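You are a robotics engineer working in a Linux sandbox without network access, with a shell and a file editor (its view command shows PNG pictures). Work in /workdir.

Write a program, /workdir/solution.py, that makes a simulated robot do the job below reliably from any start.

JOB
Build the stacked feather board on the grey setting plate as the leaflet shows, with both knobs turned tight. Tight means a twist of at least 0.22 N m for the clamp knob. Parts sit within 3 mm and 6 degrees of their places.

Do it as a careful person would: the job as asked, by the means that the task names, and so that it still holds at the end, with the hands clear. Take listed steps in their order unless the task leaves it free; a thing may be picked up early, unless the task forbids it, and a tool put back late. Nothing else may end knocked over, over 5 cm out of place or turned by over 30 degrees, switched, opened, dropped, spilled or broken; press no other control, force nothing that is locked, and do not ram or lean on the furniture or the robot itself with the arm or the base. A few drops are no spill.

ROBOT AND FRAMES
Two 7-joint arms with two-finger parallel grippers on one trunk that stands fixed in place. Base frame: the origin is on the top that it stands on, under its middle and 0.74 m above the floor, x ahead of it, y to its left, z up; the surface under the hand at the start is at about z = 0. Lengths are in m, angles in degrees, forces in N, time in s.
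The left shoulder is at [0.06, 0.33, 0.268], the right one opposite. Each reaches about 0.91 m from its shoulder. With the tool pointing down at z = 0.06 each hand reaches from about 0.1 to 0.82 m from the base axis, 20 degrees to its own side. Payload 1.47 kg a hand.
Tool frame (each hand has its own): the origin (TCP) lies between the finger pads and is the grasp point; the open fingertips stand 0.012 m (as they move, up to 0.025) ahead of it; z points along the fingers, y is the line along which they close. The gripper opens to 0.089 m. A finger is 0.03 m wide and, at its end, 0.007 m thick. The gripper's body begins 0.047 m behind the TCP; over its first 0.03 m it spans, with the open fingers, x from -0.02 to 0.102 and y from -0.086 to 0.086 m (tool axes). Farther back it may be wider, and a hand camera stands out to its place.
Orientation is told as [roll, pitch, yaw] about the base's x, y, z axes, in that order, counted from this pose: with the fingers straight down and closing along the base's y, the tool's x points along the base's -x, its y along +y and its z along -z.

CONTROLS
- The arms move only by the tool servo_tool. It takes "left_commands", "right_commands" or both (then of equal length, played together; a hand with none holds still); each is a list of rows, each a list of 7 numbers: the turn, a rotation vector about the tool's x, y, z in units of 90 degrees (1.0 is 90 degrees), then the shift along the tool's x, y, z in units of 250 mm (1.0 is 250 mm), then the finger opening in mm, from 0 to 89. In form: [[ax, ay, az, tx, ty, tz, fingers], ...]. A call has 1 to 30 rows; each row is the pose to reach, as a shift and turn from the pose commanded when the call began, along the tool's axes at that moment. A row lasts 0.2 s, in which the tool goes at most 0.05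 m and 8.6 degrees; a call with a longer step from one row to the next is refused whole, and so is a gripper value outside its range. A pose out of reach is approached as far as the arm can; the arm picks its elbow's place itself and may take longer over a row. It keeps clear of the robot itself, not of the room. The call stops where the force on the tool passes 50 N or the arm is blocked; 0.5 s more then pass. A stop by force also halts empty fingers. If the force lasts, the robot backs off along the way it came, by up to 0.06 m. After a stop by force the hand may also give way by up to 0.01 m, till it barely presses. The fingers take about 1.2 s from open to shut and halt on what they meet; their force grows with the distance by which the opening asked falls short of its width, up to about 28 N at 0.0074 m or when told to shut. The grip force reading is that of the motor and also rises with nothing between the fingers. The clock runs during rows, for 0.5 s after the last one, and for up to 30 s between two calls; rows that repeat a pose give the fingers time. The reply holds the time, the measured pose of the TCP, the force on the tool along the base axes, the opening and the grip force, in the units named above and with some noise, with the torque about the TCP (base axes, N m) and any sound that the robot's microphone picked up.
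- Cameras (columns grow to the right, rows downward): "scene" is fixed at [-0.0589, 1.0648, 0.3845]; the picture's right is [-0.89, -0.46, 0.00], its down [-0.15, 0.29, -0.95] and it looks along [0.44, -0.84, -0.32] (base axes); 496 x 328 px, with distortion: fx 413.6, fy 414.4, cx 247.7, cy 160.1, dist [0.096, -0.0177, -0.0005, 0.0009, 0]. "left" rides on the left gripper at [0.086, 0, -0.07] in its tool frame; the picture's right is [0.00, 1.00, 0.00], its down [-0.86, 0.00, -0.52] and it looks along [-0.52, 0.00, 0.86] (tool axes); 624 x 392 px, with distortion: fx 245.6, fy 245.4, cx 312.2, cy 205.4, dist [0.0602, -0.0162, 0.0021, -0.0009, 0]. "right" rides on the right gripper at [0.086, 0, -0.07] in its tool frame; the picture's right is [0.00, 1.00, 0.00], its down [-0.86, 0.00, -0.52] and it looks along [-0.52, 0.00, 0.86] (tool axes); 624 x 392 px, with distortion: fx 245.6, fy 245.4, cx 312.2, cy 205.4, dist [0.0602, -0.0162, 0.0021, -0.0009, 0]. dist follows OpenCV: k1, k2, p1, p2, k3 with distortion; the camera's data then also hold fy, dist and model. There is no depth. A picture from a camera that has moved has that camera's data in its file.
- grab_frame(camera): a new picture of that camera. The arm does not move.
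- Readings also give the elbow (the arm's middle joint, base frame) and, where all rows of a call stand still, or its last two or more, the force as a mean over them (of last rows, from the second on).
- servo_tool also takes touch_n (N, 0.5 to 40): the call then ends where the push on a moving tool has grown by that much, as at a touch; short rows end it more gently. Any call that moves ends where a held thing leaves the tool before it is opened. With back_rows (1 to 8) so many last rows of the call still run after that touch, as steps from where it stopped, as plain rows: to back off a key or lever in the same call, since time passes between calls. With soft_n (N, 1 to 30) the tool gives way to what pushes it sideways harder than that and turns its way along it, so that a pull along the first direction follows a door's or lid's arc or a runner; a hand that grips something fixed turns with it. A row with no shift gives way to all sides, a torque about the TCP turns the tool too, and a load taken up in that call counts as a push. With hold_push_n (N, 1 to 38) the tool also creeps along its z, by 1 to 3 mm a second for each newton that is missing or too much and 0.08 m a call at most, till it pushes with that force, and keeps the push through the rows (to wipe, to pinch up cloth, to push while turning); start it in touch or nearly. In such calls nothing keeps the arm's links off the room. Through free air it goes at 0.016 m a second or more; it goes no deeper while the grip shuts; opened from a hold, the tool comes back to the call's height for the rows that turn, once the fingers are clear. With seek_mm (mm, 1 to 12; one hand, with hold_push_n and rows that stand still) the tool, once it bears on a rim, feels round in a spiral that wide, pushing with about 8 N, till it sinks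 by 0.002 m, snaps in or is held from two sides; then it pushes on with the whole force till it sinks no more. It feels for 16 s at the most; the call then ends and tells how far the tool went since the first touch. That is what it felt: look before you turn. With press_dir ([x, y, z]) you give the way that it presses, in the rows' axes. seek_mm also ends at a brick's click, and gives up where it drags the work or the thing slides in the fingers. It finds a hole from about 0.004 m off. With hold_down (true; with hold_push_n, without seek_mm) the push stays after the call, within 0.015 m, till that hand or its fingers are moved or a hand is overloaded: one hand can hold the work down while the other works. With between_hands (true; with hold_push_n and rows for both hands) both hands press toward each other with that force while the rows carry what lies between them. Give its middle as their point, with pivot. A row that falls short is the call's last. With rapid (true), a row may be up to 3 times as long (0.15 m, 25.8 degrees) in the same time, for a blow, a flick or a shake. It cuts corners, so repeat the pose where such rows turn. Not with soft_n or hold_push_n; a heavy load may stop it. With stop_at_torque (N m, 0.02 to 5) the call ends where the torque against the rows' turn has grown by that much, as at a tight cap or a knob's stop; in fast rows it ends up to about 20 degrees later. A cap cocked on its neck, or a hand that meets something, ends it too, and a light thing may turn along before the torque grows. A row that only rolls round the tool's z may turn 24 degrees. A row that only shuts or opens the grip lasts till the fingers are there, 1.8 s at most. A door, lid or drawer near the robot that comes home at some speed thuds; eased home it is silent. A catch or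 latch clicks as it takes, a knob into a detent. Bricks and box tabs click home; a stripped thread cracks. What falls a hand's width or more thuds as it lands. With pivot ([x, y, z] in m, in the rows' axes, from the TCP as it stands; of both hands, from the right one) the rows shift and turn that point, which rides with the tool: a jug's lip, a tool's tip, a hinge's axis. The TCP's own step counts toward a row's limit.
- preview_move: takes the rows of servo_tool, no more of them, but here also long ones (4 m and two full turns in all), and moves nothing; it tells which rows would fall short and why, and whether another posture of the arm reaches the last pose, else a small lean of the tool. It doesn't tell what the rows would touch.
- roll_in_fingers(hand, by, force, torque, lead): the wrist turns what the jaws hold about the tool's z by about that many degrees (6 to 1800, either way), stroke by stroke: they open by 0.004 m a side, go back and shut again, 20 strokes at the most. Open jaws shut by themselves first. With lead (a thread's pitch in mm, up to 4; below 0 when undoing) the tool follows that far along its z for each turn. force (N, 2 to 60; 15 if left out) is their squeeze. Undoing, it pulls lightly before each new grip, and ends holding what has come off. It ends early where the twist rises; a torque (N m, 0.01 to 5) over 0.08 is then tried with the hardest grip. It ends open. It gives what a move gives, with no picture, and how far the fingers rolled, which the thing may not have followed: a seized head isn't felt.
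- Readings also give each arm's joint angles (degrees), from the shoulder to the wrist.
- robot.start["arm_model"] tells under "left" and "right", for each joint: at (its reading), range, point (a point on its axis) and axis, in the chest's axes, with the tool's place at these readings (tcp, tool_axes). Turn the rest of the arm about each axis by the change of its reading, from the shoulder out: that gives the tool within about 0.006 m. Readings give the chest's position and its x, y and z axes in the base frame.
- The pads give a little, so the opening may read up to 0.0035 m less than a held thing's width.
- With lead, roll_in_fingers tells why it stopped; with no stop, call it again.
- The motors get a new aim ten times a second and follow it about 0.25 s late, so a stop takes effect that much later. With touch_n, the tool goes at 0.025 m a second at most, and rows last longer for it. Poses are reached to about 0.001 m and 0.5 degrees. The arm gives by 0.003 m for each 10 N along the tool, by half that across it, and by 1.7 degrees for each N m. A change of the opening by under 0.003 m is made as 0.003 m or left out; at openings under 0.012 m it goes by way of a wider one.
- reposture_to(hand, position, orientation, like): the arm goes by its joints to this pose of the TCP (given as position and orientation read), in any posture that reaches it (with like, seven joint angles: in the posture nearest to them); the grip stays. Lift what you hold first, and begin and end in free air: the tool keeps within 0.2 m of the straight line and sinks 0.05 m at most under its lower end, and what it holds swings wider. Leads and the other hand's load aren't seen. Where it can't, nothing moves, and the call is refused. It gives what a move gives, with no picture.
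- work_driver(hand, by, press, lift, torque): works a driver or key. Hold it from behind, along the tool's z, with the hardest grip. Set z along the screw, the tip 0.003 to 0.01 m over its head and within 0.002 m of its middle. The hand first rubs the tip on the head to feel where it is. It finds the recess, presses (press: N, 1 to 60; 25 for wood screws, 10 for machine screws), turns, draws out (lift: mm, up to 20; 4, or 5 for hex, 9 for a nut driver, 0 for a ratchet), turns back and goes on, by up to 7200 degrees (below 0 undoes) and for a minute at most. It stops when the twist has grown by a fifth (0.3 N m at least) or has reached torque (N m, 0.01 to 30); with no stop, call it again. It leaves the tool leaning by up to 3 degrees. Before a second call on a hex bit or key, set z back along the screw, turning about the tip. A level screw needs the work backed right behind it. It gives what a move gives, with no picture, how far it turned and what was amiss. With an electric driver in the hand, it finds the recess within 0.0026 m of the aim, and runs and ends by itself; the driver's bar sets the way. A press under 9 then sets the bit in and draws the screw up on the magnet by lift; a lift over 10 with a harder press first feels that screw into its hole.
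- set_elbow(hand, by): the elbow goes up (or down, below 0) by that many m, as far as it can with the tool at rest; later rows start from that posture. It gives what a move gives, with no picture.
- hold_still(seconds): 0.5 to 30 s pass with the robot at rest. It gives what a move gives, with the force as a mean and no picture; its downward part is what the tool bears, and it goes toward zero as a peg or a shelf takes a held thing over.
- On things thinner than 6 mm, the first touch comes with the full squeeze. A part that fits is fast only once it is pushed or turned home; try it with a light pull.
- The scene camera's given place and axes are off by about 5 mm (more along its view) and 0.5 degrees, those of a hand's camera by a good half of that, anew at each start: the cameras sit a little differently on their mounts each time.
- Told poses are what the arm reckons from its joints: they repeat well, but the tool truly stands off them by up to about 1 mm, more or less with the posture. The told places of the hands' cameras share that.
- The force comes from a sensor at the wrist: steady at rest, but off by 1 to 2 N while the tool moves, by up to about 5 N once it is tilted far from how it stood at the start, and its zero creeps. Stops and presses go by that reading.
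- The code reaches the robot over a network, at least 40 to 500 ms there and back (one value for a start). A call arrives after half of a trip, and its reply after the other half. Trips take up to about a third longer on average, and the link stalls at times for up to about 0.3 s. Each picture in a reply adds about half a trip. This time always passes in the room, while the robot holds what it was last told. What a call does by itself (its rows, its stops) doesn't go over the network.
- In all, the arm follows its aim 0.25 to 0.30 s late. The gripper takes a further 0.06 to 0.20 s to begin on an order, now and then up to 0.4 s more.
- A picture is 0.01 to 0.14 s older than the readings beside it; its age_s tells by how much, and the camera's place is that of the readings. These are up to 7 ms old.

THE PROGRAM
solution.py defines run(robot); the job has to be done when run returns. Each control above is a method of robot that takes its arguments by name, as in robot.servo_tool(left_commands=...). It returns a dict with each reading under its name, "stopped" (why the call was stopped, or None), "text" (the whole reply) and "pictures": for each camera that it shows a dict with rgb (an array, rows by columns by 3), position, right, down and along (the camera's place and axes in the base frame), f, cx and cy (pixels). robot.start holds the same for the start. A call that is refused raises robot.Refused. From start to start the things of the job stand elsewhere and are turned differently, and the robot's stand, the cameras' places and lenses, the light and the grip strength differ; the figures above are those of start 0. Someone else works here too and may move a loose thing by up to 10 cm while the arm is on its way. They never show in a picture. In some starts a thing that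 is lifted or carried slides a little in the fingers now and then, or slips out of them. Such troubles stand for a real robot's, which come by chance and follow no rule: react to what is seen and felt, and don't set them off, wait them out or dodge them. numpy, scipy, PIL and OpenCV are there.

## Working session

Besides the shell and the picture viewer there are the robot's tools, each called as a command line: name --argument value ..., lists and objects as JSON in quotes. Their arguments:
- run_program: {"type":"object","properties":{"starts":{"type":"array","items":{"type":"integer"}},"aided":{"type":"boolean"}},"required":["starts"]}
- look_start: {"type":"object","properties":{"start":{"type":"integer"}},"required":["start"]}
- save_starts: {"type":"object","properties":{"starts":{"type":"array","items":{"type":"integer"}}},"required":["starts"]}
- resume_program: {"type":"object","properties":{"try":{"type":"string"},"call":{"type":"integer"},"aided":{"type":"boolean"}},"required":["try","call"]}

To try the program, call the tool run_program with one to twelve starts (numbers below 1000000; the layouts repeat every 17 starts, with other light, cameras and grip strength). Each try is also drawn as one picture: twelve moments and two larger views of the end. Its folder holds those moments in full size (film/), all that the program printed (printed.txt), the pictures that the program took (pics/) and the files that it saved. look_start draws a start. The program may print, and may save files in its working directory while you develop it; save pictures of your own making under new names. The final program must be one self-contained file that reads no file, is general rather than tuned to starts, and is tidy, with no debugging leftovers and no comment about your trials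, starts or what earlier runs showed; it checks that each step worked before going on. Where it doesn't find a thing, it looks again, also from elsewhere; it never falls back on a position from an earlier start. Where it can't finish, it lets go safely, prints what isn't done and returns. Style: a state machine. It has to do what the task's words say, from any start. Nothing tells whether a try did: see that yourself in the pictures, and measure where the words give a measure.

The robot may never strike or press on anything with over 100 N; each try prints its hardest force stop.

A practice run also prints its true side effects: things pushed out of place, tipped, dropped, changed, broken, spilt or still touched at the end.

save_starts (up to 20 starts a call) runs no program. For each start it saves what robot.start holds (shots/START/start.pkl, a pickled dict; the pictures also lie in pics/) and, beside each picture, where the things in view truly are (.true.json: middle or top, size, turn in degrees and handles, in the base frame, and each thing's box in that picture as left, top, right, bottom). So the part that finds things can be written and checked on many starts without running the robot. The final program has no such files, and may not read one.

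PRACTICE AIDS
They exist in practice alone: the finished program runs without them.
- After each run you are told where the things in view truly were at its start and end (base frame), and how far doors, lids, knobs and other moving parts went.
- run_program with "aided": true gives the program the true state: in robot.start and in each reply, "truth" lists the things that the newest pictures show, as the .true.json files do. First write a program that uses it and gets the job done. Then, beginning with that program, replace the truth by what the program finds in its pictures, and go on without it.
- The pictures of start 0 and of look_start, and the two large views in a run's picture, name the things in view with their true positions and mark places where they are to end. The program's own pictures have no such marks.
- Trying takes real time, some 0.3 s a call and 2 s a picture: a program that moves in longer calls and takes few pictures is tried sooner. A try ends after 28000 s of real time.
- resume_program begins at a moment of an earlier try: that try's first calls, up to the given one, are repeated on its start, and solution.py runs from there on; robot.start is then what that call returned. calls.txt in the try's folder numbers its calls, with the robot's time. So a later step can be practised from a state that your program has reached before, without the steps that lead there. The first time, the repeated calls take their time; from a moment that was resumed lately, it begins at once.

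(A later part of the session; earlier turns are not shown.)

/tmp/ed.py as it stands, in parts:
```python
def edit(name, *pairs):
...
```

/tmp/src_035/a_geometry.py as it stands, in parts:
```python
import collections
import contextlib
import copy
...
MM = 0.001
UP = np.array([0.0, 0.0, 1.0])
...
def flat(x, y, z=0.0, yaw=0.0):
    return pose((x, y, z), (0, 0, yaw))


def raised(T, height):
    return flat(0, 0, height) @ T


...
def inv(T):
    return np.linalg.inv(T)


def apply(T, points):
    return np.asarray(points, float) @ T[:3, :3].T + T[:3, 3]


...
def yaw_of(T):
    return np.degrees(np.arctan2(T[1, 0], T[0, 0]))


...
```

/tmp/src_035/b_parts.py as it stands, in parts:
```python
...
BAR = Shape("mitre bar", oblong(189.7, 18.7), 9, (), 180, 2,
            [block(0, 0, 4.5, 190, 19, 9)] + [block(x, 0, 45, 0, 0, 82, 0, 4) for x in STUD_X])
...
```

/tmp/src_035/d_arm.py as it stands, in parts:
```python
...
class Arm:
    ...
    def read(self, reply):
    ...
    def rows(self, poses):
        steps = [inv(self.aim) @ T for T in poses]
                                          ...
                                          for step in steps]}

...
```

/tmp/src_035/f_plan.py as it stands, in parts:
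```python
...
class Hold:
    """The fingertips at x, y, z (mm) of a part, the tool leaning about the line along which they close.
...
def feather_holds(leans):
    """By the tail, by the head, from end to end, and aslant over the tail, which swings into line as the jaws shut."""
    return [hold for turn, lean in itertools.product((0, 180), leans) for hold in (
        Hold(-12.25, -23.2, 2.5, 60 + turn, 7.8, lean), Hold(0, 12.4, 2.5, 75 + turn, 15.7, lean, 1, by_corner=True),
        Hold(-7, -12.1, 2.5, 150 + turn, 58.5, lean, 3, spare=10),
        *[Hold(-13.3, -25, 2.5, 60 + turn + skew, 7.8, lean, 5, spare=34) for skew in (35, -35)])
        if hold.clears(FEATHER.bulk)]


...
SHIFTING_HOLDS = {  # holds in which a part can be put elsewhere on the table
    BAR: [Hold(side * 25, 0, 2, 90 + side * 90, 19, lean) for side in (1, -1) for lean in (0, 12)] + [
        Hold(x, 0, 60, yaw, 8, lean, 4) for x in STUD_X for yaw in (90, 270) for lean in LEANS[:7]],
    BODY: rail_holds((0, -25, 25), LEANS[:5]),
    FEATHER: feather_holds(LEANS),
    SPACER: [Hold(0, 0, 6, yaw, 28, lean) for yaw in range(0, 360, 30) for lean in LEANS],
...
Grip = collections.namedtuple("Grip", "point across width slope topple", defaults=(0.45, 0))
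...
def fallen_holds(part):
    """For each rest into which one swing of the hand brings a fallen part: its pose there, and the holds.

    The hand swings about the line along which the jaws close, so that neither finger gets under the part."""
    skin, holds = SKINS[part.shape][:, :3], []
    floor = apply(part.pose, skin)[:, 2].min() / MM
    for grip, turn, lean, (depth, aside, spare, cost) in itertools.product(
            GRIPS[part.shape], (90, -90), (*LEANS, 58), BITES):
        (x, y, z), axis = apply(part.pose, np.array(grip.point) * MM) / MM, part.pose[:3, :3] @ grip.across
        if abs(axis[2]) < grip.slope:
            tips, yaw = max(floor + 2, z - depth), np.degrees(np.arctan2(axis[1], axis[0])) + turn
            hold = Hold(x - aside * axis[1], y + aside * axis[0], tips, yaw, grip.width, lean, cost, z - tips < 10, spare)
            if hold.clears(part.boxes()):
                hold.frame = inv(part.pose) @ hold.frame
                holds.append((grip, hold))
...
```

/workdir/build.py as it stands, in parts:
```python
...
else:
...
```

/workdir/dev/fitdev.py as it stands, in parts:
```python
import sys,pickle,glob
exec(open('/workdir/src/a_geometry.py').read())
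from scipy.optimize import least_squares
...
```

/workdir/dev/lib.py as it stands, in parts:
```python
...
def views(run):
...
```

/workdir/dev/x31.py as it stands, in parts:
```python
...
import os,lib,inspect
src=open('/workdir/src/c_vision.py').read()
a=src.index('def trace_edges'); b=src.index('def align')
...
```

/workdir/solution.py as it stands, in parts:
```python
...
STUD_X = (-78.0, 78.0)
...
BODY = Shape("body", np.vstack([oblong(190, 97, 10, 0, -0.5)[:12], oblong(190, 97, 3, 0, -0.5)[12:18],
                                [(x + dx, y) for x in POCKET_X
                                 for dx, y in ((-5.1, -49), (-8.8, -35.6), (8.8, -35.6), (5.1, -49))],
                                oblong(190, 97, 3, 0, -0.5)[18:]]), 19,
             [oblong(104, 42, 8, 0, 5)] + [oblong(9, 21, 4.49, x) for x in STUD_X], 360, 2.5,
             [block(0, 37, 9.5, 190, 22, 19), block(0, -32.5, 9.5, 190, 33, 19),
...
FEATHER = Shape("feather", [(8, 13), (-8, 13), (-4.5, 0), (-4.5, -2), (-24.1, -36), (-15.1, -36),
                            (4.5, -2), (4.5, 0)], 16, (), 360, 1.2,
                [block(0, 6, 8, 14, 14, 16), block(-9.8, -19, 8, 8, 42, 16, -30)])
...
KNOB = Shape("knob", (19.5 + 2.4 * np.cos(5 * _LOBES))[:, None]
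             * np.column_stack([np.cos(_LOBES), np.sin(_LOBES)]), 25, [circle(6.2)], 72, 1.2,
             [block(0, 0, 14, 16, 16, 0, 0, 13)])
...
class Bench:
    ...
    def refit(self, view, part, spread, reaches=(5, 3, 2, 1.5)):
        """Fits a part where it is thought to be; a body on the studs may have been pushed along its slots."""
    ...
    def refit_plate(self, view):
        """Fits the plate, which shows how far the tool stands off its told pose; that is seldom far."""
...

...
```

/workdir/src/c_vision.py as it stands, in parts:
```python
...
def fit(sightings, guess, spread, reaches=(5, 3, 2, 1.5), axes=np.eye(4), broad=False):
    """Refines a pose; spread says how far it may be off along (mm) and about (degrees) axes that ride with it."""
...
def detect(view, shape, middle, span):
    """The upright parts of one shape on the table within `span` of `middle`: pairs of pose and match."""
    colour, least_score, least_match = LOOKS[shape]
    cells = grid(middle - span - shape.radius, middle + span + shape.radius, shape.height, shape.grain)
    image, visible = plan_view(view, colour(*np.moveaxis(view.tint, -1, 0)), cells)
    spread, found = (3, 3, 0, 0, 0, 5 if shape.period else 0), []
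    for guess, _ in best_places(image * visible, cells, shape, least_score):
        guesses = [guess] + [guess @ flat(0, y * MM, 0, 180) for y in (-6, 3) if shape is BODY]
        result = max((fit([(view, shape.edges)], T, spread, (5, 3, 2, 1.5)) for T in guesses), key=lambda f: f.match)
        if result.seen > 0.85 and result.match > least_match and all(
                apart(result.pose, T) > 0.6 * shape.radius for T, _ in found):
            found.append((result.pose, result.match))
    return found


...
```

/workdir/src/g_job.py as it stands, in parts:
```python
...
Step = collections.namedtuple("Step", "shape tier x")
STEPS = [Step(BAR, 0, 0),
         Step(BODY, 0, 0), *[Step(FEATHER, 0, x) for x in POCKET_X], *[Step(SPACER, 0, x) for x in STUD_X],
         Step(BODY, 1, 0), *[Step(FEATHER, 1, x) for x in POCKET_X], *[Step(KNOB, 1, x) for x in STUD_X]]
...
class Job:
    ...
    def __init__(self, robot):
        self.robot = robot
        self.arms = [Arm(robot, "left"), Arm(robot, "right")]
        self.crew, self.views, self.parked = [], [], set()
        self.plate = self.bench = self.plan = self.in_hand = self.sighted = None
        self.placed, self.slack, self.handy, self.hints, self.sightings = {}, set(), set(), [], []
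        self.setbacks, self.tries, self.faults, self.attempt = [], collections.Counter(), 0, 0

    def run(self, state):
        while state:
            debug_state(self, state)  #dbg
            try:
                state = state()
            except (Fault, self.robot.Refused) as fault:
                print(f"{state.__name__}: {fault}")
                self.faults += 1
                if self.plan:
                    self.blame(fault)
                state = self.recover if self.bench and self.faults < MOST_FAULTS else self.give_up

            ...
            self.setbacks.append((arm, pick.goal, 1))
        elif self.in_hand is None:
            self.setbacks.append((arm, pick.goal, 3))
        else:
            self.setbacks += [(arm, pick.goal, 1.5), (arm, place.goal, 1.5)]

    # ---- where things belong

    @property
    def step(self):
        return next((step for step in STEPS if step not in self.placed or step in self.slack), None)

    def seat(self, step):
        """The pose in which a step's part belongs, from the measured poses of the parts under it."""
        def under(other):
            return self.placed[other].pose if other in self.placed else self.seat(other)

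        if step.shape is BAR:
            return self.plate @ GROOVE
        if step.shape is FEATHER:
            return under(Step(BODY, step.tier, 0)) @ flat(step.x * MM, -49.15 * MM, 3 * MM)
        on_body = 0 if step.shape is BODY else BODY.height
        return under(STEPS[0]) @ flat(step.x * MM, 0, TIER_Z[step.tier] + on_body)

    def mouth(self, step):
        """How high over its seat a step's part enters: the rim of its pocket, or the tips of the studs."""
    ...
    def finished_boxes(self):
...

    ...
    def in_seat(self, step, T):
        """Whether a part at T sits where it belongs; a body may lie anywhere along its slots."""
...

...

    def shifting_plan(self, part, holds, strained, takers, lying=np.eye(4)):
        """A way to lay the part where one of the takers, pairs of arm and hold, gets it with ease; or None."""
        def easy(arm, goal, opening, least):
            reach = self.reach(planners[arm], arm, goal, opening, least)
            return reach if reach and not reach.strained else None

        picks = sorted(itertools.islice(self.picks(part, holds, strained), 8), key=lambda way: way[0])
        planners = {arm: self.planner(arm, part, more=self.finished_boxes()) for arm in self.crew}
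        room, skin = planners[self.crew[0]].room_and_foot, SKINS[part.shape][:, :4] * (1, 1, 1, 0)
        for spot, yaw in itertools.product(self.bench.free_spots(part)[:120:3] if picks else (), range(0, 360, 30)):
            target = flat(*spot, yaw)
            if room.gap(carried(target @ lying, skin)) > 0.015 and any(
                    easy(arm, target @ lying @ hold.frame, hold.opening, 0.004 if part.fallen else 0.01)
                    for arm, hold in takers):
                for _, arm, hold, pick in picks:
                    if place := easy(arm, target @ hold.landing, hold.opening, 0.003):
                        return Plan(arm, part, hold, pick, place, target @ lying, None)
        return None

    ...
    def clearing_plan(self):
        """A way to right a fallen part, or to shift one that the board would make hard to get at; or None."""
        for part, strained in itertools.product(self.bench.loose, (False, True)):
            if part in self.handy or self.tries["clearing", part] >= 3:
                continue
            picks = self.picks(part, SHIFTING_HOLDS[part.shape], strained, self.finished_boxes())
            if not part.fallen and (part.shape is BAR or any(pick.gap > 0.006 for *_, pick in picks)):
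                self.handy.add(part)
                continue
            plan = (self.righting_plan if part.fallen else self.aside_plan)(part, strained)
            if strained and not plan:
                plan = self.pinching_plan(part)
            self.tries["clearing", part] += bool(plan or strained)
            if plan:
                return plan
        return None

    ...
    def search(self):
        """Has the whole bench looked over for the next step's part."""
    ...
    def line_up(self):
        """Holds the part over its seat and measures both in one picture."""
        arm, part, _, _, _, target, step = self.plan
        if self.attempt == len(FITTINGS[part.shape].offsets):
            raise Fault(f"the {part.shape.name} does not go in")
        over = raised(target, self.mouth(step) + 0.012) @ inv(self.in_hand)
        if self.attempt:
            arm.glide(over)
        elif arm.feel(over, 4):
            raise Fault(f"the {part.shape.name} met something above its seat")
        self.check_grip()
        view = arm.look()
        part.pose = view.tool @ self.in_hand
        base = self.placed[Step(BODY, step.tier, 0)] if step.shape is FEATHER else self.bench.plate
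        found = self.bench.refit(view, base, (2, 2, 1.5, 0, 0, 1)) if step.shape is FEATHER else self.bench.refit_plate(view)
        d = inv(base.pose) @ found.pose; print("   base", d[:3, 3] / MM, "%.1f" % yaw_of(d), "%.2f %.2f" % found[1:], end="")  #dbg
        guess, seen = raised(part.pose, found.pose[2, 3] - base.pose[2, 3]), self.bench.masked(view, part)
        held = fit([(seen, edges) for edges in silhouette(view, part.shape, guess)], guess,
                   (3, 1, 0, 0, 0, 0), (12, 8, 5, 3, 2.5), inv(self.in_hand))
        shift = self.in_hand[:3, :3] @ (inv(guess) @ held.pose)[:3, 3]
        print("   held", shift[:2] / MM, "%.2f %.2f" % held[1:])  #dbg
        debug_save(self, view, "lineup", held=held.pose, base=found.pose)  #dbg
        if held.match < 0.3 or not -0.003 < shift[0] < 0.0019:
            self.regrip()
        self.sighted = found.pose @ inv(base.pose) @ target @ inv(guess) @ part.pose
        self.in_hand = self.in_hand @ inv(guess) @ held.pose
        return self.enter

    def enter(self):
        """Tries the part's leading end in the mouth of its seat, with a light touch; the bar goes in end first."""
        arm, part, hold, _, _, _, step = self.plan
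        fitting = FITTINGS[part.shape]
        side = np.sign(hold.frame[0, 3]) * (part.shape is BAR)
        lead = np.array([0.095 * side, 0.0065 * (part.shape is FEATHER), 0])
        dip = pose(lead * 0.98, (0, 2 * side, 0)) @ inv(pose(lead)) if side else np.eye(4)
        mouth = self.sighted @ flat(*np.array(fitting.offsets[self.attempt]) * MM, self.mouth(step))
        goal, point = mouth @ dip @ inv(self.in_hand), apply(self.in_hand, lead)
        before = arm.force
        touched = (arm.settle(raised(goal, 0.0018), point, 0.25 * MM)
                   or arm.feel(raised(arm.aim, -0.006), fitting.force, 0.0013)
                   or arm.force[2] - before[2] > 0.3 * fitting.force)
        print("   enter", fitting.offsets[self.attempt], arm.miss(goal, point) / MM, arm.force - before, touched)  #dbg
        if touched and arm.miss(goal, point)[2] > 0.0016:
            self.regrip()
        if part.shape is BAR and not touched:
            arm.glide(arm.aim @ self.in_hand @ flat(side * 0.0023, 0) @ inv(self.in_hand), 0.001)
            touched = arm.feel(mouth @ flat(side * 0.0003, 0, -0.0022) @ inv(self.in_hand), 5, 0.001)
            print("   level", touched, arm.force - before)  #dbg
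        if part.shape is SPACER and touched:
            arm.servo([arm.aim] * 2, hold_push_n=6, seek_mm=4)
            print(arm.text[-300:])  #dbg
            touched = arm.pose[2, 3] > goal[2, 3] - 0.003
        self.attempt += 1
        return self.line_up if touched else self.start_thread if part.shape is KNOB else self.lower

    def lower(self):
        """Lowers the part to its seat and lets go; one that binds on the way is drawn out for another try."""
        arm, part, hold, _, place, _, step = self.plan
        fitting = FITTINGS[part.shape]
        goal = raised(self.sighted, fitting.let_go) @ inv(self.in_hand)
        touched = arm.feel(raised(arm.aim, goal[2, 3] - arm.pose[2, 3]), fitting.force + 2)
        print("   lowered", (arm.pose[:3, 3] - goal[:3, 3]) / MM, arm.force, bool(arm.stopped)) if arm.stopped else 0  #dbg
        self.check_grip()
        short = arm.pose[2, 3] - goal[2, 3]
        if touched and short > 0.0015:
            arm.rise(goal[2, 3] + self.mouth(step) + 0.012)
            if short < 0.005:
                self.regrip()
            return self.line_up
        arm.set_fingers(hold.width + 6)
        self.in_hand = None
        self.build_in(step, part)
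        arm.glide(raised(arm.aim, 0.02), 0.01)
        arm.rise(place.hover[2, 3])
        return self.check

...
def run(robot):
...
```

```bash
cd /workdir; cat > /tmp/e4.py <<'E'
exec(open('/workdir/dev/ed.py').read())
edit('f_plan.py','lean, 3, spare=10)','lean, 3, abs(lean) > 20, 10)')
edit('g_job.py',
'''            picks = self.picks(part, SHIFTING_HOLDS[part.shape], strained, self.finished_boxes())
            if not part.fallen and (part.shape is BAR or any(pick.gap > 0.006 for *_, pick in picks)):
''','''            if not part.fallen and (part.shape is BAR or self.effort(part, self.finished_boxes())
                                    < np.clip(self.effort(part) + 1, 3, 10)):
''',
'''    def shifting_plan(self''','''    def effort(self, part, more=()):
        """The cost of the handiest way to lift an upright part."""
        picks = itertools.islice(self.picks(part, SHIFTING_HOLDS[part.shape], True, more), 6)
        return min((cost + 2 * pick.strained for cost, _, _, pick in picks), default=np.inf)

    def shifting_plan(self''')
E
python /tmp/e4.py; c(){ grep -v -E "^   see|^\[" runs/037_start$1/log.txt | sed 's/  */ /g' | cut -c1-130 | grep -E -B$3 -A$4 "$2"; echo; }; c 52 "not between|carry: " 3 1; c 54 "not between" 3 4; c 55 "left the tool|body has slid" 4 0; c 57 "does not go in|has slid" 13 0
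```

```text
 None feather [224. 350.] left [ -44. -34. -2. 160. 20. 89. -153.] gap 6 lean 40 40 
 close [-0.47 0.39] 0.3 1.00 0.83
 gap 54.0 58.5 True [1.4 1.6 2.97]
take: the feather is not between the fingers
 None feather [606. 42.] left [ 31. 22. 5. 103. -37. 46. 85.] gap 17 lean 28 28 
 close [-0.49 -0.09] 0.1 1.00 0.98
 gap 16.4 15.7 True [-0.03 -0.52 -0.11]
carry: the left arm has no clear route
 set down [ 0.07 -0.32 -0.01] False gap 16.4
 None feather [605. 42.] left [ 31. 22. 6. 103. -38. 46. -95.] gap 17 lean 28 28 
 close [-0.63 -1.94] -0.6 1.00 0.82
 gap 16.4 15.7 True [0.14 0.23 0.19]
carry: the left arm has no clear route
 set down [ 0.24 -0.17 0.39] False gap 16.4

 (0, 40.0) feather [343. -18.] right [ 45. -8. -0. 136. 0. 52. -45.] gap 23 lean 0 0 
 close [-0.35 -0.45] 0.0 1.00 0.81
 gap 0.0 7.8 True [-0.34 -0.24 -0.36]
take: the feather is not between the fingers
 (0, 40.0) feather [287. -52.] right [ 48. -21. 0. 148. 0. 53. -48.] gap 36 lean 0 0 
 close [ 0.27 -0.28] 0.3 1.00 0.88
 gap 7.9 7.8 True [ 0.36 -0.03 -0.46]
 base [ 0.46 0.02 -0.28] 0.0 0.57 0.85 held [-0.3 0.53] 0.79 0.78

 (0, 0) body [374. 388.] left [ -8. -20. -0. 147. -0. 53. 60.] gap 41 lean 0 0 
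 close [-0.02 -0.75] 0.0 0.84 0.89
 gap 32.7 33 True [ 0.19 -0.26 -0.19]
 base [-0.25 -0.33 0.22] 0.1 0.22 0.59 held [0.33 0.1 ] 0.60 0.18
line_up: the body has slid in the fingers
--
 set down [ 0. -0.2 0.04] False gap 32.7
 (1, 0) body [260. 299.] right [73. 53. -0. 48. 0. 79. 73.] gap 18 lean 0 0 
 close [-0.23 0.02] -0.2 0.84 0.59
 gap 32.7 33 True [-0.05 -0.21 0.61]
take: the right hand was stopped (stopped in row 8 (right hand): the held thing left the tool; the commanded pose is now the measu
--
 check body [-0.69 2.57] -0.1 0.42 0.64 check feather [0.13 1.05] 1.8 0.65 0.54
 (1, -24.0) feather [219. 45.] right [ 70. -11. -3. 142. 3. 37. 167.] gap 6 lean 12 12 
 close [-0.64 -0.12] 0.0 1.00 0.75
 gap 7.9 7.8 True [-0.23 -0.17 0.26]
take: the right hand was stopped (stopped in row 8 (right hand): the held thing left the tool; the commanded pose is now the measu
--
 fallen [0.75, 0.75]
 lies [301.87 -73.21 5.57] [ 0.87 -0.5 -0. ] [([0.301, -0.074, 0.006], 90)]
 None fallen feather [301. -59.] right [ 20. 11. -1. 125. 40. 91. -148.] gap 23 lean 58 32 
 gap 58.4 58.5 True [ 0.11 -0.34 -0.22]
take: the right hand was stopped (stopped in row 5 (right hand): the held thing left the tool; the commanded pose is now the measu

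 gap 18.9 19 True [ 0.21 0.21 -0.2 ]
 base [ 0.77 0.57 -0.13] -0.1 0.40 0.81 held [0.07 0.1 ] 0.22 0.96
 enter (0, 0) [-0.14 -0.35 -0.71] [-0.1 0.4 -0.4] True
 base [ 0.55 0.42 -0.2 ] -0.0 0.41 0.78 held [-0.01 0. ] 0.22 0.96
 enter (0, 0) [ 0.39 -0.31 -2.17] [-0.3 -0.8 0. ] True
 base [ 0.7 0.33 -0.37] -0.0 0.41 0.82 held [-0.01 0. ] 0.22 0.96
 enter (0, 0.5) [ 0.46 -0.55 -2.03] [0.6 0.3 0.8] True
 base [ 0.6 0.14 -1.02] -0.0 0.41 0.85 held [-0.1 0.07] 0.22 0.82
 enter (0, -0.5) [-0.32 -0.28 -0.88] [-0.1 0.1 0.3] True
 base [ 0.58 0.36 -0.31] -0.1 0.41 0.86 held [ 0.1 -0.07] 0.22 0.96
 enter (0, 1) [ 0.12 -0.16 -0.73] [ 0.1 -0.2 -0.1] True
 base [ 0.46 0.45 -0.98] -0.0 0.41 0.75 held [-0.09 0.07] 0.22 0.75
 enter (0, -1) [-0.01 0.1 -1.26] [ 0.2 -0.3 0.6] True
line_up: the mitre bar does not go in
--
 enter (0, 0) [ 0.4 0.28 -3.88] [0.7 0.2 0.1] False
 level False [ 0.2 0.4 -0.1]
 check mitre bar [0.47 0.32] 0.1 0.96 1.00
 (0, 0) body [353. 495.] left [-31. -30. -0. 155. -0. 55. 75.] gap 40 lean 0 0 
 close [ 0.15 -0.55] 0.1 0.76 0.95
 gap 21.9 22 True [-0.2 -0.2 -0.36]
 base [-0.07 0. 0.07] -0.0 0.02 0.88 held [0.41 0.63] 0.50 0.59
 enter (0, 0) [-0.71 0.12 -3.6 ] [-0.3 0.2 0.2] False
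 check body [-0.58 0.53] 0.2 0.85 0.87
 (0, -56.0) feather [ 195. -103.] right [ 54. -39. 1. 160. 15. 61. 75.] gap 38 lean 12 12 
 close [0.32 0.01] 0.0 1.00 0.68
 gap 8.1 7.8 True [-0.39 0.18 0.26]
 base [-0.85 -0.47 0.19] -0.1 0.41 0.70 held [ 3.1 -0.55] 0.81 0.63
line_up: the feather has slid in the fingers
--
 enter (0, 0) [ 0.18 0.07 -4.17] [ 0. -0.3 -0.3] False
 check body [-0.68 0.01] 0.5 0.36 0.90 check feather [-0.2 -0.01] -0.6 0.68 1.00
 (0, -24.0) feather [557. -87.] right [25. 21. -1. 98. 11. 68. 51.] gap 10 lean 12 12 
 close [-0.56 -0.34] 0.0 1.00 0.85
 gap 8.1 7.8 True [ 0.31 -0.38 0.16]
 base [ 0.15 -0.17 0.08] -0.4 0.46 0.76 held [-0.02 0.19] 0.75 0.72
 enter (0, 0) [ 0.17 0.05 -4.43] [-0.1 0. -0.2] False
 check body [-1.19 -0.35] 0.2 0.44 0.94 check feather [-0.02 0.68] -0.1 0.68 1.00
 (0, 8.0) feather [260. -26.] right [ 60. -20. 0. 147. 0. 53. 52.] gap 35 lean 0 0 
 close [-0.08 0.25] -0.1 1.00 0.79
 gap 8.1 7.8 True [0.12 0.18 0.34]
 base [ 0.16 -0.05 -0.11] -0.0 0.55 0.77 held [1.14 0.29] 0.83 0.77
 enter (0, 0) [0.22 0.23 2.21] [ 0. -0.1 1.1] True
enter: the feather has slid in the fingers
--
 gap 8.1 7.8 True [ 0.3 -0.29 -0.26]
 base [ 0.11 -0.21 -0.29] 0.3 0.57 0.78 held [ 1.83 -0.03] 0.84 0.70
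 enter (0, 0) [-0.63 -0.16 -1.58] [-0.6 -0.5 0.7] True
 base [-0.08 -1.52 -0.63] -0.3 0.57 0.79 held [-0.18 -0.01] 0.84 0.70
 enter (0, 0) [-0.19 -0.12 -2.43] [ 0.4 -0.2 -0.1] True
 base [ 0.5 -3.83 -0.62] -0.7 0.58 0.73 held [0.02 0.03] 0.84 0.70
 enter (0.7, 0) [ 0.47 -0.13 -3.77] [0.3 0.6 0.8] True
 base [ 0.4 -4.64 -0.59] 0.0 0.58 0.73 held [ 0.01 -0.04] 0.84 0.70
 enter (-0.7, 0) [ 0.09 -0.02 -1.47] [0.3 0.2 0.4] True
 base [ 0.07 -1.45 -0.49] 0.0 0.57 0.77 held [ 0.05 -0. ] 0.84 0.70
 enter (0, 0.7) [-0.45 -0.22 -2.67] [0.2 0. 0.4] True
 base [-0.27 -2.74 -0.1 ] -0.6 0.58 0.75 held [0.79 1.05] 0.86 0.72
 enter (0, -0.7) [-0.15 0.64 -2.07] [-0.2 0.1 1.4] True
line_up: the feather does not go in
 set down [-0. -0.09 5.14] True gap 8.1
 (1, 40.0) feather [258. -25.] right [ 60. -20. 0. 147. 0. 53. 52.] gap 36 lean 0 0 
 close [ 0.26 -0.14] -0.9 1.00 0.75
 gap 8.1 7.8 True [-0.29 -0.01 0.24]
 base [-0.87 -1.16 -0.38] -0.1 0.58 0.77 held [0.37 0.02] 0.81 0.73
 enter (0, 0) [-0.1 -0.15 -4.42] [ 0. -0.1 0. ] False
 check body [-0.41 -2.66] 0.1 0.69 0.74 check feather [0.11 1.05] 1.0 0.67 0.95
 (1, 72.0) feather [121. 145.] right [ 80. 6. 0. 120. 0. 54. -95.] gap 32 lean 0 0 
 close [ 0.15 -0.18] 0.2 1.00 0.97
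 gap 8.1 7.8 True [ 0.26 -0.41 0.14]
 base [-0.21 0.14 -0.6 ] -0.3 0.50 0.80 held [2.08 0.11] 0.87 0.60
line_up: the feather has slid in the fingers
```

```bash
cd /workdir; cat > dev/x40.py <<'E'
import re,glob,collections,sys
C=collections.defaultdict(collections.Counter); rows=[]
for f in sorted(glob.glob('/workdir/runs/%s_*/log.txt'%sys.argv[1])):
    cur=None
    for l in list(open(f))+['[']:
        if l.startswith('[') and cur:
            if cur[1]:
                C[cur[0]][(len(cur[1]),cur[3])]+=1
                if cur[0]=='feather' and len(cur[1])>1: rows.append((f[14:25],cur[2][0],cur[1],cur[3]))
            cur=None
        m=re.match(r'   \(\d, .*?\) +([a-z ]+) \[',l)
        if m: cur=[m[1],[],[],'ok']
        if cur:
            m=re.search(r'held \[ *(\S+)',l)
            if m: cur[2].append(float(m[1]))
            m=re.match(r'   enter \(.*?\) \[ *\S+ +\S+ +([-\d.]+)',l)
            if m: cur[1].append(float(m[1]))
            if re.match(r'[a-z_]+: ',l): cur[3]='fail'
for k,v in C.items(): print(k,sorted(v.items()))
for r in rows: print(r)
E
python dev/x40.py '03[3567]' | grep -v 036_start49 | cut -c1-200; cd dev; cat > x41.py <<'E'
from lib import *
for r in ('037_start57','036_start40','037_start56'):
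  for w in views(r):
    if w['tag']=='lineup' and w['step']==0:
        t=[t for t in w['truth'] if t['name']=='mitre bar'][0]; T=w['held']; c=apply(T,(0,0,0.0445))
        print(r,w['call'],'true-est',(np.array(t['centre'])-c)*1000,'yaw',t['yaw'],round(yaw_of(T),1),'tilt',t['tilt'],t['foot_top_z'],'grip',(inv(w['in_hand']))[:3,3]*1000,'base',(w['base'][:3,3]*1000).round(1))
E
python x41.py
```

```text
mitre bar [((1, 'fail'), 1), ((1, 'ok'), 44), ((2, 'ok'), 2), ((6, 'fail'), 2)]
body [((1, 'ok'), 89), ((2, 'ok'), 1), ((3, 'ok'), 1)]
feather [((1, 'fail'), 5), ((1, 'ok'), 406), ((2, 'fail'), 2), ((2, 'ok'), 22), ((3, 'ok'), 9), ((4, 'ok'), 4), ((5, 'ok'), 1), ((6, 'fail'), 23)]
spacer [((1, 'ok'), 90)]
knob [((1, 'ok'), 69), ((2, 'ok'), 1), ((3, 'ok'), 3), ((4, 'ok'), 1)]
('033_start13', 0.19, [-2.17, -4.34], 'fail')
('033_start18', 1.55, [-3.67, -3.87], 'fail')
('033_start21', 1.18, [0.6, 1.1, -3.34], 'ok')
('033_start21', 0.64, [-1.34, -4.6], 'ok')
('033_start24', 0.59, [-3.0, -1.74, -4.3], 'ok')
('033_start29', 0.6, [-1.17, -3.81], 'ok')
('033_start6/', -0.02, [-2.34, -3.54], 'ok')
('033_start8/', 0.94, [2.55, 2.54, 1.02, 2.73, 2.44, 2.86], 'fail')
('035_start13', -0.23, [-3.54, -1.46, -4.18], 'ok')
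('035_start28', 0.18, [-1.34, -1.54, -2.84], 'ok')
('035_start29', -0.13, [-2.16, -1.77, -2.2, -3.66], 'ok')
('035_start29', 0.64, [-3.85, -3.71], 'ok')
('035_start34', 1.1, [1.86, 1.7, -4.24], 'ok')
('035_start8/', 1.65, [0.75, 2.35, -3.44, 1.96, -4.72, 2.18], 'fail')
('035_start8/', 0.9, [-1.12, -4.12], 'ok')
('035_start8/', 1.04, [-2.29, -4.0], 'ok')
('036_start38', 0.41, [-1.26, -3.81], 'ok')
('036_start38', 0.24, [-1.55, -1.85, -1.25, -4.1], 'ok')
('036_start39', -0.08, [-3.3, -4.31], 'ok')
('036_start40', 0.12, [-1.23, -4.49], 'ok')
('036_start41', 0.07, [-1.46, -4.36], 'ok')
('036_start42', 0.34, [-2.0, -0.22, -4.16], 'ok')
('036_start43', 1.58, [2.96, 2.86, 1.32, 3.12, 3.01, 2.81], 'fail')
('036_start43', 1.47, [2.67, 2.67, 1.47, 2.59, 2.66, 2.66], 'fail')
('036_start43', 0.73, [-5.12, 2.8, 1.14, 2.74, -3.36, 2.89], 'fail')
('036_start43', 0.85, [-1.67, -3.79], 'ok')
('036_start43', 0.47, [-0.94, -4.34], 'ok')
('036_start44', 0.39, [-1.24, -4.34], 'ok')
('036_start44', 0.66, [-3.55, -4.49, -4.45], 'ok')
('037_start47', 0.36, [-0.04, -3.89], 'ok')
('037_start51', 0.56, [-3.64, -4.14], 'ok')
('037_start53', 0.76, [-1.34, -4.24], 'ok')
('037_start55', 0.3, [-1.51, -4.11], 'ok')
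('037_start55', 0.82, [-0.84, -4.14, -3.89], 'ok')
('037_start57', -0.61, [-1.55, -4.15], 'ok')
('037_start57', -0.17, [-2.71, -3.06, -2.43, -4.44], 'ok')
('037_start57', 0.21, [-4.25, -3.91, -3.58, -4.05], 'ok')
('037_start57', 1.83, [-1.58, -2.43, -3.77, -1.47, -2.67, -2.07], 'fail')
('037_start58', 0.14, [-2.54, -3.84], 'ok')
('037_start58', 0.06, [-3.54, -3.64], 'ok')
('037_start60', 1.38, [-3.85, -4.21], 'ok')
('037_start60', 0.3, [-3.75, -3.85], 'ok')
037_start57 76 true-est [ 0.027  2.181 -2.782] yaw -90.0 90.2 tilt 2 [0.024, 0.119] grip [-25.   -0.   28.8] base [284.6 219.6  -0.1]
037_start57 80 true-est [ 0.249  2.054 -2.591] yaw -90.0 90.1 tilt 2 [0.024, 0.119] grip [-24.929  -0.098  28.8  ] base [284.5 219.8  -0.2]
037_start57 84 true-est [ 0.016  0.961 -2.045] yaw -90.0 90.1 tilt 2 [0.024, 0.12] grip [-24.943  -0.101  28.8  ] base [284.4 219.6  -0.4]
037_start57 88 true-est [ 0.173  0.762 -1.15 ] yaw -90.0 90.1 tilt 2 [0.025, 0.119] grip [-24.95   -0.106  28.8  ] base [284.2 219.7  -1. ]
037_start57 93 true-est [-0.087  1.556 -2.455] yaw -90.0 90.1 tilt 2 [0.025, 0.119] grip [-25.046  -0.177  28.8  ] base [284.4 219.8  -0.3]
037_start57 99 true-est [-0.041  1.162 -1.277] yaw -90.0 90.0 tilt 2 [0.025, 0.12] grip [-24.947  -0.111  28.8  ] base [284.5 219.9  -1. ]
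037_start57 127 true-est [ 0.035  0.185 -0.133] yaw 90.0 -89.6 tilt 0 [0.03, 0.119] grip [25.  -0.  28.5] base [284.6 219.4  -0.3]
036_start40 84 true-est [-0.688  2.832 -5.301] yaw -90.0 89.8 tilt 6 [0.015, 0.123] grip [-25.   -0.   29.3] base [285.1 220.2  -0.5]
036_start40 91 true-est [-0.349  1.688 -4.886] yaw -90.0 89.8 tilt 5 [0.016, 0.122] grip [-26.545   0.431  29.3  ] base [285.  220.4  -0.3]
036_start40 97 true-est [-0.269  2.282 -4.958] yaw -90.0 89.8 tilt 6 [0.015, 0.122] grip [-26.564   0.214  29.3  ] base [285.2 220.4  -0.4]
036_start40 104 true-est [-0.274  2.923 -6.06 ] yaw -90.0 89.8 tilt 7 [0.011, 0.123] grip [-26.573   0.31   29.3  ] base [285.1 220.4  -0.7]
036_start40 111 true-est [-0.353  2.111 -4.762] yaw -90.0 89.7 tilt 4 [0.018, 0.121] grip [-27.144   0.372  29.3  ] base [285.1 220.5  -0.4]
036_start40 117 true-est [ 0.35   0.622 -3.177] yaw -90.0 90.0 tilt 2 [0.023, 0.119] grip [-26.286   0.343  29.3  ] base [285.  220.5  -0.3]
036_start40 145 true-est [-0.663 -0.616 -0.124] yaw 90.0 -90.0 tilt 0 [0.03, 0.119] grip [25. -0. 29.] base [285.2 220.6  -0.3]
037_start56 42 true-est [-0.175 -0.521  0.207] yaw -90.0 90.0 tilt 0 [0.03, 0.119] grip [25.  -0.  28.9] base [335.1 470.5  -0. ]
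```

```bash
cd /workdir; sed -i 's/-0.003 < shift\[0\] < 0.0019/-0.003 < shift[0] < 0.0017/' src/g_job.py; cp -r src /tmp/src_037b; python build.py final; awk 'length>120{print NR": "$0}' solution.py; python -m pyflakes solution.py 2>&1 | head; python - <<'E'
import ast,collections,re
s=open('/workdir/solution.py').read(); t=ast.parse(s)
words=collections.Counter(re.findall(r'\w+',s))
for n in ast.walk(t):
    if isinstance(n,(ast.FunctionDef,ast.ClassDef)) and words[n.name]<2: print('unused',n.name)
    if isinstance(n,ast.FunctionDef):
        st={x.id for x in ast.walk(n) if isinstance(x,ast.Name) and isinstance(x.ctx,ast.Store)}|{a.arg for a in n.args.args}
        ld={x.id for x in ast.walk(n) if isinstance(x,ast.Name) and isinstance(x.ctx,ast.Load)}
        if st-ld-{'_','self'}: print(n.name,st-ld-{'_','self'})
for n in t.body:
    if isinstance(n,ast.Assign):
        for x in ast.walk(n.targets[0]):
            if isinstance(x,ast.Name) and words[x.id]<2: print('unused',x.id)
for a in set(re.findall(r'self\.(\w+)',s)):
    if len(re.findall(r'\.'+a+r'\b',s))<2 and 'def '+a not in s: print('attr once',a)
E
cd dev; OMP_NUM_THREADS=1 timeout 550 python testplan.py 2>&1 | cut -c1-200
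```

```text
1965 lines
247:         rays = cv2.undistortPoints(((pixels - self.centre) / self.focal).reshape(-1, 1, 2), np.eye(3), np.array(self.dist))
1065:     BAR: [Grip((0, 0, 4.5), UP, 9), Grip((0, 0, 4.5), (0, 1, 0), 19), *[Grip((x, 0, 36), (1, 0, 0), 8) for x in STUD_X]],
1071:     KNOB: [Grip(apply(flat(0, 0, 0, yaw), (6.8, 0, 18)), flat(0, 0, 0, yaw)[:3, 1], 41, 0.3) for yaw in range(0, 360, 72)],
1093:             hold = Hold(x - aside * axis[1], y + aside * axis[0], tips, yaw, grip.width, lean, cost, z - tips < 10, spare)
1774:         found = self.bench.refit(view, base, (2, 2, 1.5, 0, 0, 1)) if step.shape is FEATHER else self.bench.refit_plate(view)
1851:         if found.seen > 0.25 and not (found.match > (0.2 if part.shape is KNOB else 0.4) and self.in_seat(step, found.pose)):
1954:         print("Not done:", ", ".join(step.shape.name for step in STEPS if step not in self.placed or step in self.slack))
python3.13: No module named pyflakes
__init__ {'total'}
0 y0.22 rlrrrrllrlrrrLlRllr 7 2
1 y0.27 LllrrrlllllrrrlLllLl 6 1
2 y0.37 LlllllllllLlllLlLlLlll 5 1
3 y0.17 LllrrrrrrrLlrrrrLlll 6 2
4 y0.12 LllrrrrrrrRlrrl'lLrrr 7 1
5 y0.47 LllllllllllllLlLlLlll 5 2
6 y0.22 LllrrrrrrLlLllllllll 7 2
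7 y0.12 llrrrrrrllrrrrrrRr 7 2
8 y-0.03 llllllllrrrrrlRrrRr 9 4
9 y0.57 lllllllllllLlLlLlLlll 4 2
10 y0.57 llllllllllllLlLlLlll 5 2
11 y0.07 rrrrrrrrRrlrLrRrLrRrrr 7 2
12 y0.22 LllrrrrrrlllllLlLlll 7 3
13 y0.22 LllrrrrrrrLllllrRrrr 8 2
14 y0.27 llrrrrrlllrl'LlLlLlll 6 2
15 y0.22 Lllrrrrrrllrrrrlll 5 2
16 y0.27 Lllrrrllllll'lllLlll 6 2
```

```bash
cd /workdir; cat > /tmp/e5.py <<'E'
exec(open('/workdir/dev/ed.py').read())
edit('a_geometry.py','import collections\n','''"""Builds the stacked feather board on the grey setting plate.

The leaflet's order: the mitre bar into the groove, a body over its studs, five feathers, two spacers,
the second body, five more feathers, and the two clamp knobs turned tight.

The parts are found and measured by fitting their outlines to the pictures of the hands' cameras.
The work is done by the state machine `Job`:

    seek_plate -> survey -> choose -> approach -> take -> carry -> line_up -> enter -> lower -> check -> choose
    a knob:                       ... enter -> start_thread -> find_axis -> screw -> check
    a part that is hard to get:   ... carry -> set_down -> choose
    a body that lies askew:       choose -> square_up -> check
    a part that is missing:       choose -> search, hunt -> examine -> choose
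    any fault:                    recover -> choose; after too many, give_up
    nothing left to do:           choose -> finish
"""

import collections
''')
edit('c_vision.py',
'''        rays = cv2.undistortPoints(((pixels - self.centre) / self.focal).reshape(-1, 1, 2), np.eye(3), np.array(self.dist))
''','''        distorted = ((pixels - self.centre) / self.focal).reshape(-1, 1, 2)
        rays = cv2.undistortPoints(distorted, np.eye(3), np.array(self.dist))
''',
'for T in guesses), key=lambda f: f.match)','for T in guesses), key=lambda f: f.match)',
'fit([(view, shape.edges)], T, spread, (5, 3, 2, 1.5))','fit([(view, shape.edges)], T, spread)')
edit('f_plan.py',
'''    BAR: [Grip((0, 0, 4.5), UP, 9), Grip((0, 0, 4.5), (0, 1, 0), 19), *[Grip((x, 0, 36), (1, 0, 0), 8) for x in STUD_X]],
''','''    BAR: [Grip((0, 0, 4.5), UP, 9), Grip((0, 0, 4.5), (0, 1, 0), 19),
          *[Grip((x, 0, 36), (1, 0, 0), 8) for x in STUD_X]],
''',
'''    KNOB: [Grip(apply(flat(0, 0, 0, yaw), (6.8, 0, 18)), flat(0, 0, 0, yaw)[:3, 1], 41, 0.3) for yaw in range(0, 360, 72)],
''','''    KNOB: [Grip(apply(flat(0, 0, 0, yaw), (6.8, 0, 18)), flat(0, 0, 0, yaw)[:3, 1], 41, 0.3)
           for yaw in range(0, 360, 72)],
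''',
'''            hold = Hold(x - aside * axis[1], y + aside * axis[0], tips, yaw, grip.width, lean, cost, z - tips < 10, spare)
''','''            hold = Hold(x - aside * axis[1], y + aside * axis[0], tips, yaw, grip.width, lean, cost,
                        by_corner=z - tips < 10, spare=spare)
''',
'''        Hold(-7, -12.1, 2.5, 150 + turn, 58.5, lean, 3, abs(lean) > 20, 10),''','''        Hold(-7, -12.1, 2.5, 150 + turn, 58.5, lean, 3, by_corner=abs(lean) > 20, spare=10),''',
'''    floor = apply(part.pose, skin)[:, 2].min() / MM
''','''    floor = part.floor / MM
''')
edit('g_job.py',
'''        base = self.placed[Step(BODY, step.tier, 0)] if step.shape is FEATHER else self.bench.plate
        found = self.bench.refit(view, base, (2, 2, 1.5, 0, 0, 1)) if step.shape is FEATHER else self.bench.refit_plate(view)
''','''        if step.shape is FEATHER:
            base = self.placed[Step(BODY, step.tier, 0)]
            found = self.bench.refit(view, base, (2, 2, 1.5, 0, 0, 1))
        else:
            base, found = self.bench.plate, self.bench.refit_plate(view)
''',
'''        if found.seen > 0.25 and not (found.match > (0.2 if part.shape is KNOB else 0.4) and self.in_seat(step, found.pose)):
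''','''        seated = found.match > (0.2 if part.shape is KNOB else 0.4) and self.in_seat(step, found.pose)
        if found.seen > 0.25 and not seated:
''',
'''        print("Not done:", ", ".join(step.shape.name for step in STEPS if step not in self.placed or step in self.slack))
''','''        print("Not done:", ", ".join(step.shape.name for step in self.steps_left))
''',
'''    @property
    def step(self):
        return next((step for step in STEPS if step not in self.placed or step in self.slack), None)
''','''    @property
    def steps_left(self):
        return [step for step in STEPS if step not in self.placed or step in self.slack]

    @property
    def step(self):
        return next(iter(self.steps_left), None)
''',
('        self.crew, self.views, self.parked =','    def run(self, state)'),
'''        self.crew, self.parked = [], set()  # the arms that work at the plate, and those that are out of the way
        self.views, self.plate, self.bench = [], None, None
        self.placed, self.slack = {}, set()  # the part of each step that is built in, and the knobs not yet tight
        self.handy = set()  # loose parts that can stay where they are till their turn
        self.plan, self.attempt = None, 0
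        self.in_hand = self.seen_seat = None  # the held part's pose in the tool's frame, and its seat as last seen
        self.hints, self.sightings, self.sighted = [], [], None  # where to look for missing parts, and what showed
        self.setbacks, self.tries, self.faults = [], collections.Counter(), 0

''',
'self.sighted = found.pose @','self.seen_seat = found.pose @',
'mouth = self.sighted @','mouth = self.seen_seat @',
'raised(self.sighted, fitting.let_go)','raised(self.seen_seat, fitting.let_go)')
E
python /tmp/e5.py; python build.py final; awk 'length>120{print NR": "$0}' solution.py; grep -n -i -E "dbg|debug|pickle|open\(|truth|trial|start [0-9]|run 0" solution.py; grep -n "print(" solution.py
```

```text
1998 lines
547:    def best(trials, count):
548:        return sorted(trials, key=lambda trial: -trial[0])[:count]
550:    trials = [climb(spot, flat(0, 0, 0, yaw)[:3, :3] @ swing(down, -UP)[:3, :3], (1, 1, 0.6), False)
552:    trials = best([climb(*trial[1:], np.geomspace(0.5, 0.08, 6), False) for trial in best(trials, 16)], 5)
553:    tipped = best([climb(*trial[1:], np.geomspace(1, 0.1, 20), True) for trial in trials], 1)[0]
554:    _, place, turn = tipped if tipped[0] > 1.12 * trials[0][0] else trials[0]
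911:    def is_open(self, T, room=0.008):
926:                     if self.is_open(pair[0])]
985:                    if self.is_open(T) and all(apart(T, part.pose) > 0.012 for part in shown + fallen):
1011:                if apart(pose(cell), self.plate.pose) < 0.14 if level else self.is_open(pose(cell), -0.005):
1277:                print(f"{state.__name__}: {fault}")
1627:            print(f"No {self.step.shape.name} is to be found.")
1987:        print("Not done:", ", ".join(step.shape.name for step in self.steps_left))
1993:        print("The feather board is built.")
```

```bash
cd /workdir; grep -h "^calibrated" runs/03[3-7]_*/log.txt | sed 's/[][]/ /g' | awk '{print $2,$3,$NF}' | sort | uniq -c | awk '{printf "%s:%s/%s×%s ",$2,$3,$4,$1} END{print ""}'; grep -h "^{'" runs/03[3-7]_*/log.txt | sort | uniq -c; grep -h "  z " runs/03[3-7]_*/log.txt | awk '{print $(NF-2), $NF}' | sort -n | awk '{printf "%s/%s ",$1,$2} END{print ""}' | cut -c1-1500; grep -h "check knob" runs/03[3-7]_*/log.txt | sed 's/.*check knob//; s/[][]/ /g' | awk '{print $5,$4,$1,$2}' | sort -n | head -12 | tr '\n' '|'
```

```text
left:10/0.89×1 left:10/0.93×2 left:10/0.95×3 left:10/0.96×4 left:10/0.97×10 left:10/0.98×6 left:7/0.96×1 left:7/0.98×2 left:7/0.99×1 left:8/0.97×1 left:8/0.98×2 left:9/0.95×1 left:9/0.96×5 left:9/0.97×9 left:9/0.98×11 left:9/0.99×1 right:4/0.97×3 right:4/0.98×1 right:5/0.90×1 right:5/0.93×4 right:5/0.94×1 right:5/0.95×1 right:5/0.96×3 right:5/0.97×9 right:5/0.98×6 right:6/0.93×2 right:6/0.96×3 right:6/0.97×5 right:6/0.98×4 right:7/0.96×1 right:7/0.97×1 right:7/0.98×2 
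     60 {'mitre bar': 1, 'body': 2, 'feather': 10, 'spacer': 2, 'knob': 2}
0.39/82.8 0.39/83.2 0.39/83.2 0.39/83.2 0.39/83.2 0.39/83.3 0.39/83.4 0.39/83.5 0.39/83.5 0.39/83.6 0.39/83.9 0.39/84.1 0.39/84.2 0.39/84.4 0.39/84.5 0.39/84.5 0.40/82.8 0.40/83.3 0.40/83.4 0.40/83.5 0.40/83.7 0.40/84.0 0.41/83.4 0.41/83.4 0.41/83.5 0.41/83.5 0.41/83.6 0.41/83.6 0.41/84.4 0.41/84.6 0.42/82.9 0.42/83.3 0.42/83.4 0.42/83.5 0.42/83.5 0.42/83.7 0.43/82.3 0.43/83.6 0.43/84.0 0.43/84.1 0.44/82.4 0.44/82.7 0.44/82.9 0.44/83.7 0.44/83.8 0.44/83.8 0.44/83.8 0.44/84.0 0.44/84.2 0.44/84.3 0.44/84.9 0.45/82.7 0.45/82.8 0.45/83.0 0.45/83.2 0.45/83.2 0.45/83.3 0.45/83.4 0.45/83.9 0.45/84.0 0.45/84.6 0.46/83.0 0.46/83.4 0.46/83.4 0.46/83.5 0.47/82.9 0.47/83.2 0.49/83.1 0.49/83.5 0.49/83.7 0.49/83.8 0.50/82.9 0.50/83.7 0.51/83.5 0.52/83.3 0.52/83.4 0.53/83.9 0.53/84.4 0.54/83.8 0.54/84.0 0.54/84.1 0.56/83.6 
0.26 1.00 0.05 -0.87|0.29 1.00 0.23 -0.19|0.31 1.00 0.74 0.64|0.32 1.00 -0.03 -0.77|0.34 1.00 -0.46 0.6|0.34 1.00 -0.91 0.07|0.35 1.00 0.53 -0.16|0.37 1.00 -0.05 -0.29|0.37 1.00 -0.32 -0.23|0.37 1.00 0.03 0.03|0.37 1.00 0.42 -0.08|0.38 1.00 -0.23 0.65|
```

```bash
cd /workdir; ls; wc -l solution.py src/*; grep -n "trial" src/*.py solution.py | head -20
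```

```text
build.py
dev
fl
lg
pics
runs
shots
solution.py
src
start0
v
  1998 solution.py
   126 src/a_geometry.py
    70 src/b_parts.py
   369 src/c_vision.py
   241 src/d_arm.py
   214 src/e_bench.py
   215 src/f_plan.py
   805 src/g_job.py
  4038 total
src/c_vision.py:351:    def best(trials, count):
src/c_vision.py:352:        return sorted(trials, key=lambda trial: -trial[0])[:count]
src/c_vision.py:354:    trials = [climb(spot, flat(0, 0, 0, yaw)[:3, :3] @ swing(down, -UP)[:3, :3], (1, 1, 0.6), False)
src/c_vision.py:356:    trials = best([climb(*trial[1:], np.geomspace(0.5, 0.08, 6), False) for trial in best(trials, 16)], 5)
src/c_vision.py:357:    tipped = best([climb(*trial[1:], np.geomspace(1, 0.1, 20), True) for trial in trials], 1)[0]
src/c_vision.py:358:    _, place, turn = tipped if tipped[0] > 1.12 * trials[0][0] else trials[0]
solution.py:547:    def best(trials, count):
solution.py:548:        return sorted(trials, key=lambda trial: -trial[0])[:count]
solution.py:550:    trials = [climb(spot, flat(0, 0, 0, yaw)[:3, :3] @ swing(down, -UP)[:3, :3], (1, 1, 0.6), False)
solution.py:552:    trials = best([climb(*trial[1:], np.geomspace(0.5, 0.08, 6), False) for trial in best(trials, 16)], 5)
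solution.py:553:    tipped = best([climb(*trial[1:], np.geomspace(1, 0.1, 20), True) for trial in trials], 1)[0]
solution.py:554:    _, place, turn = tipped if tipped[0] > 1.12 * trials[0][0] else trials[0]
```

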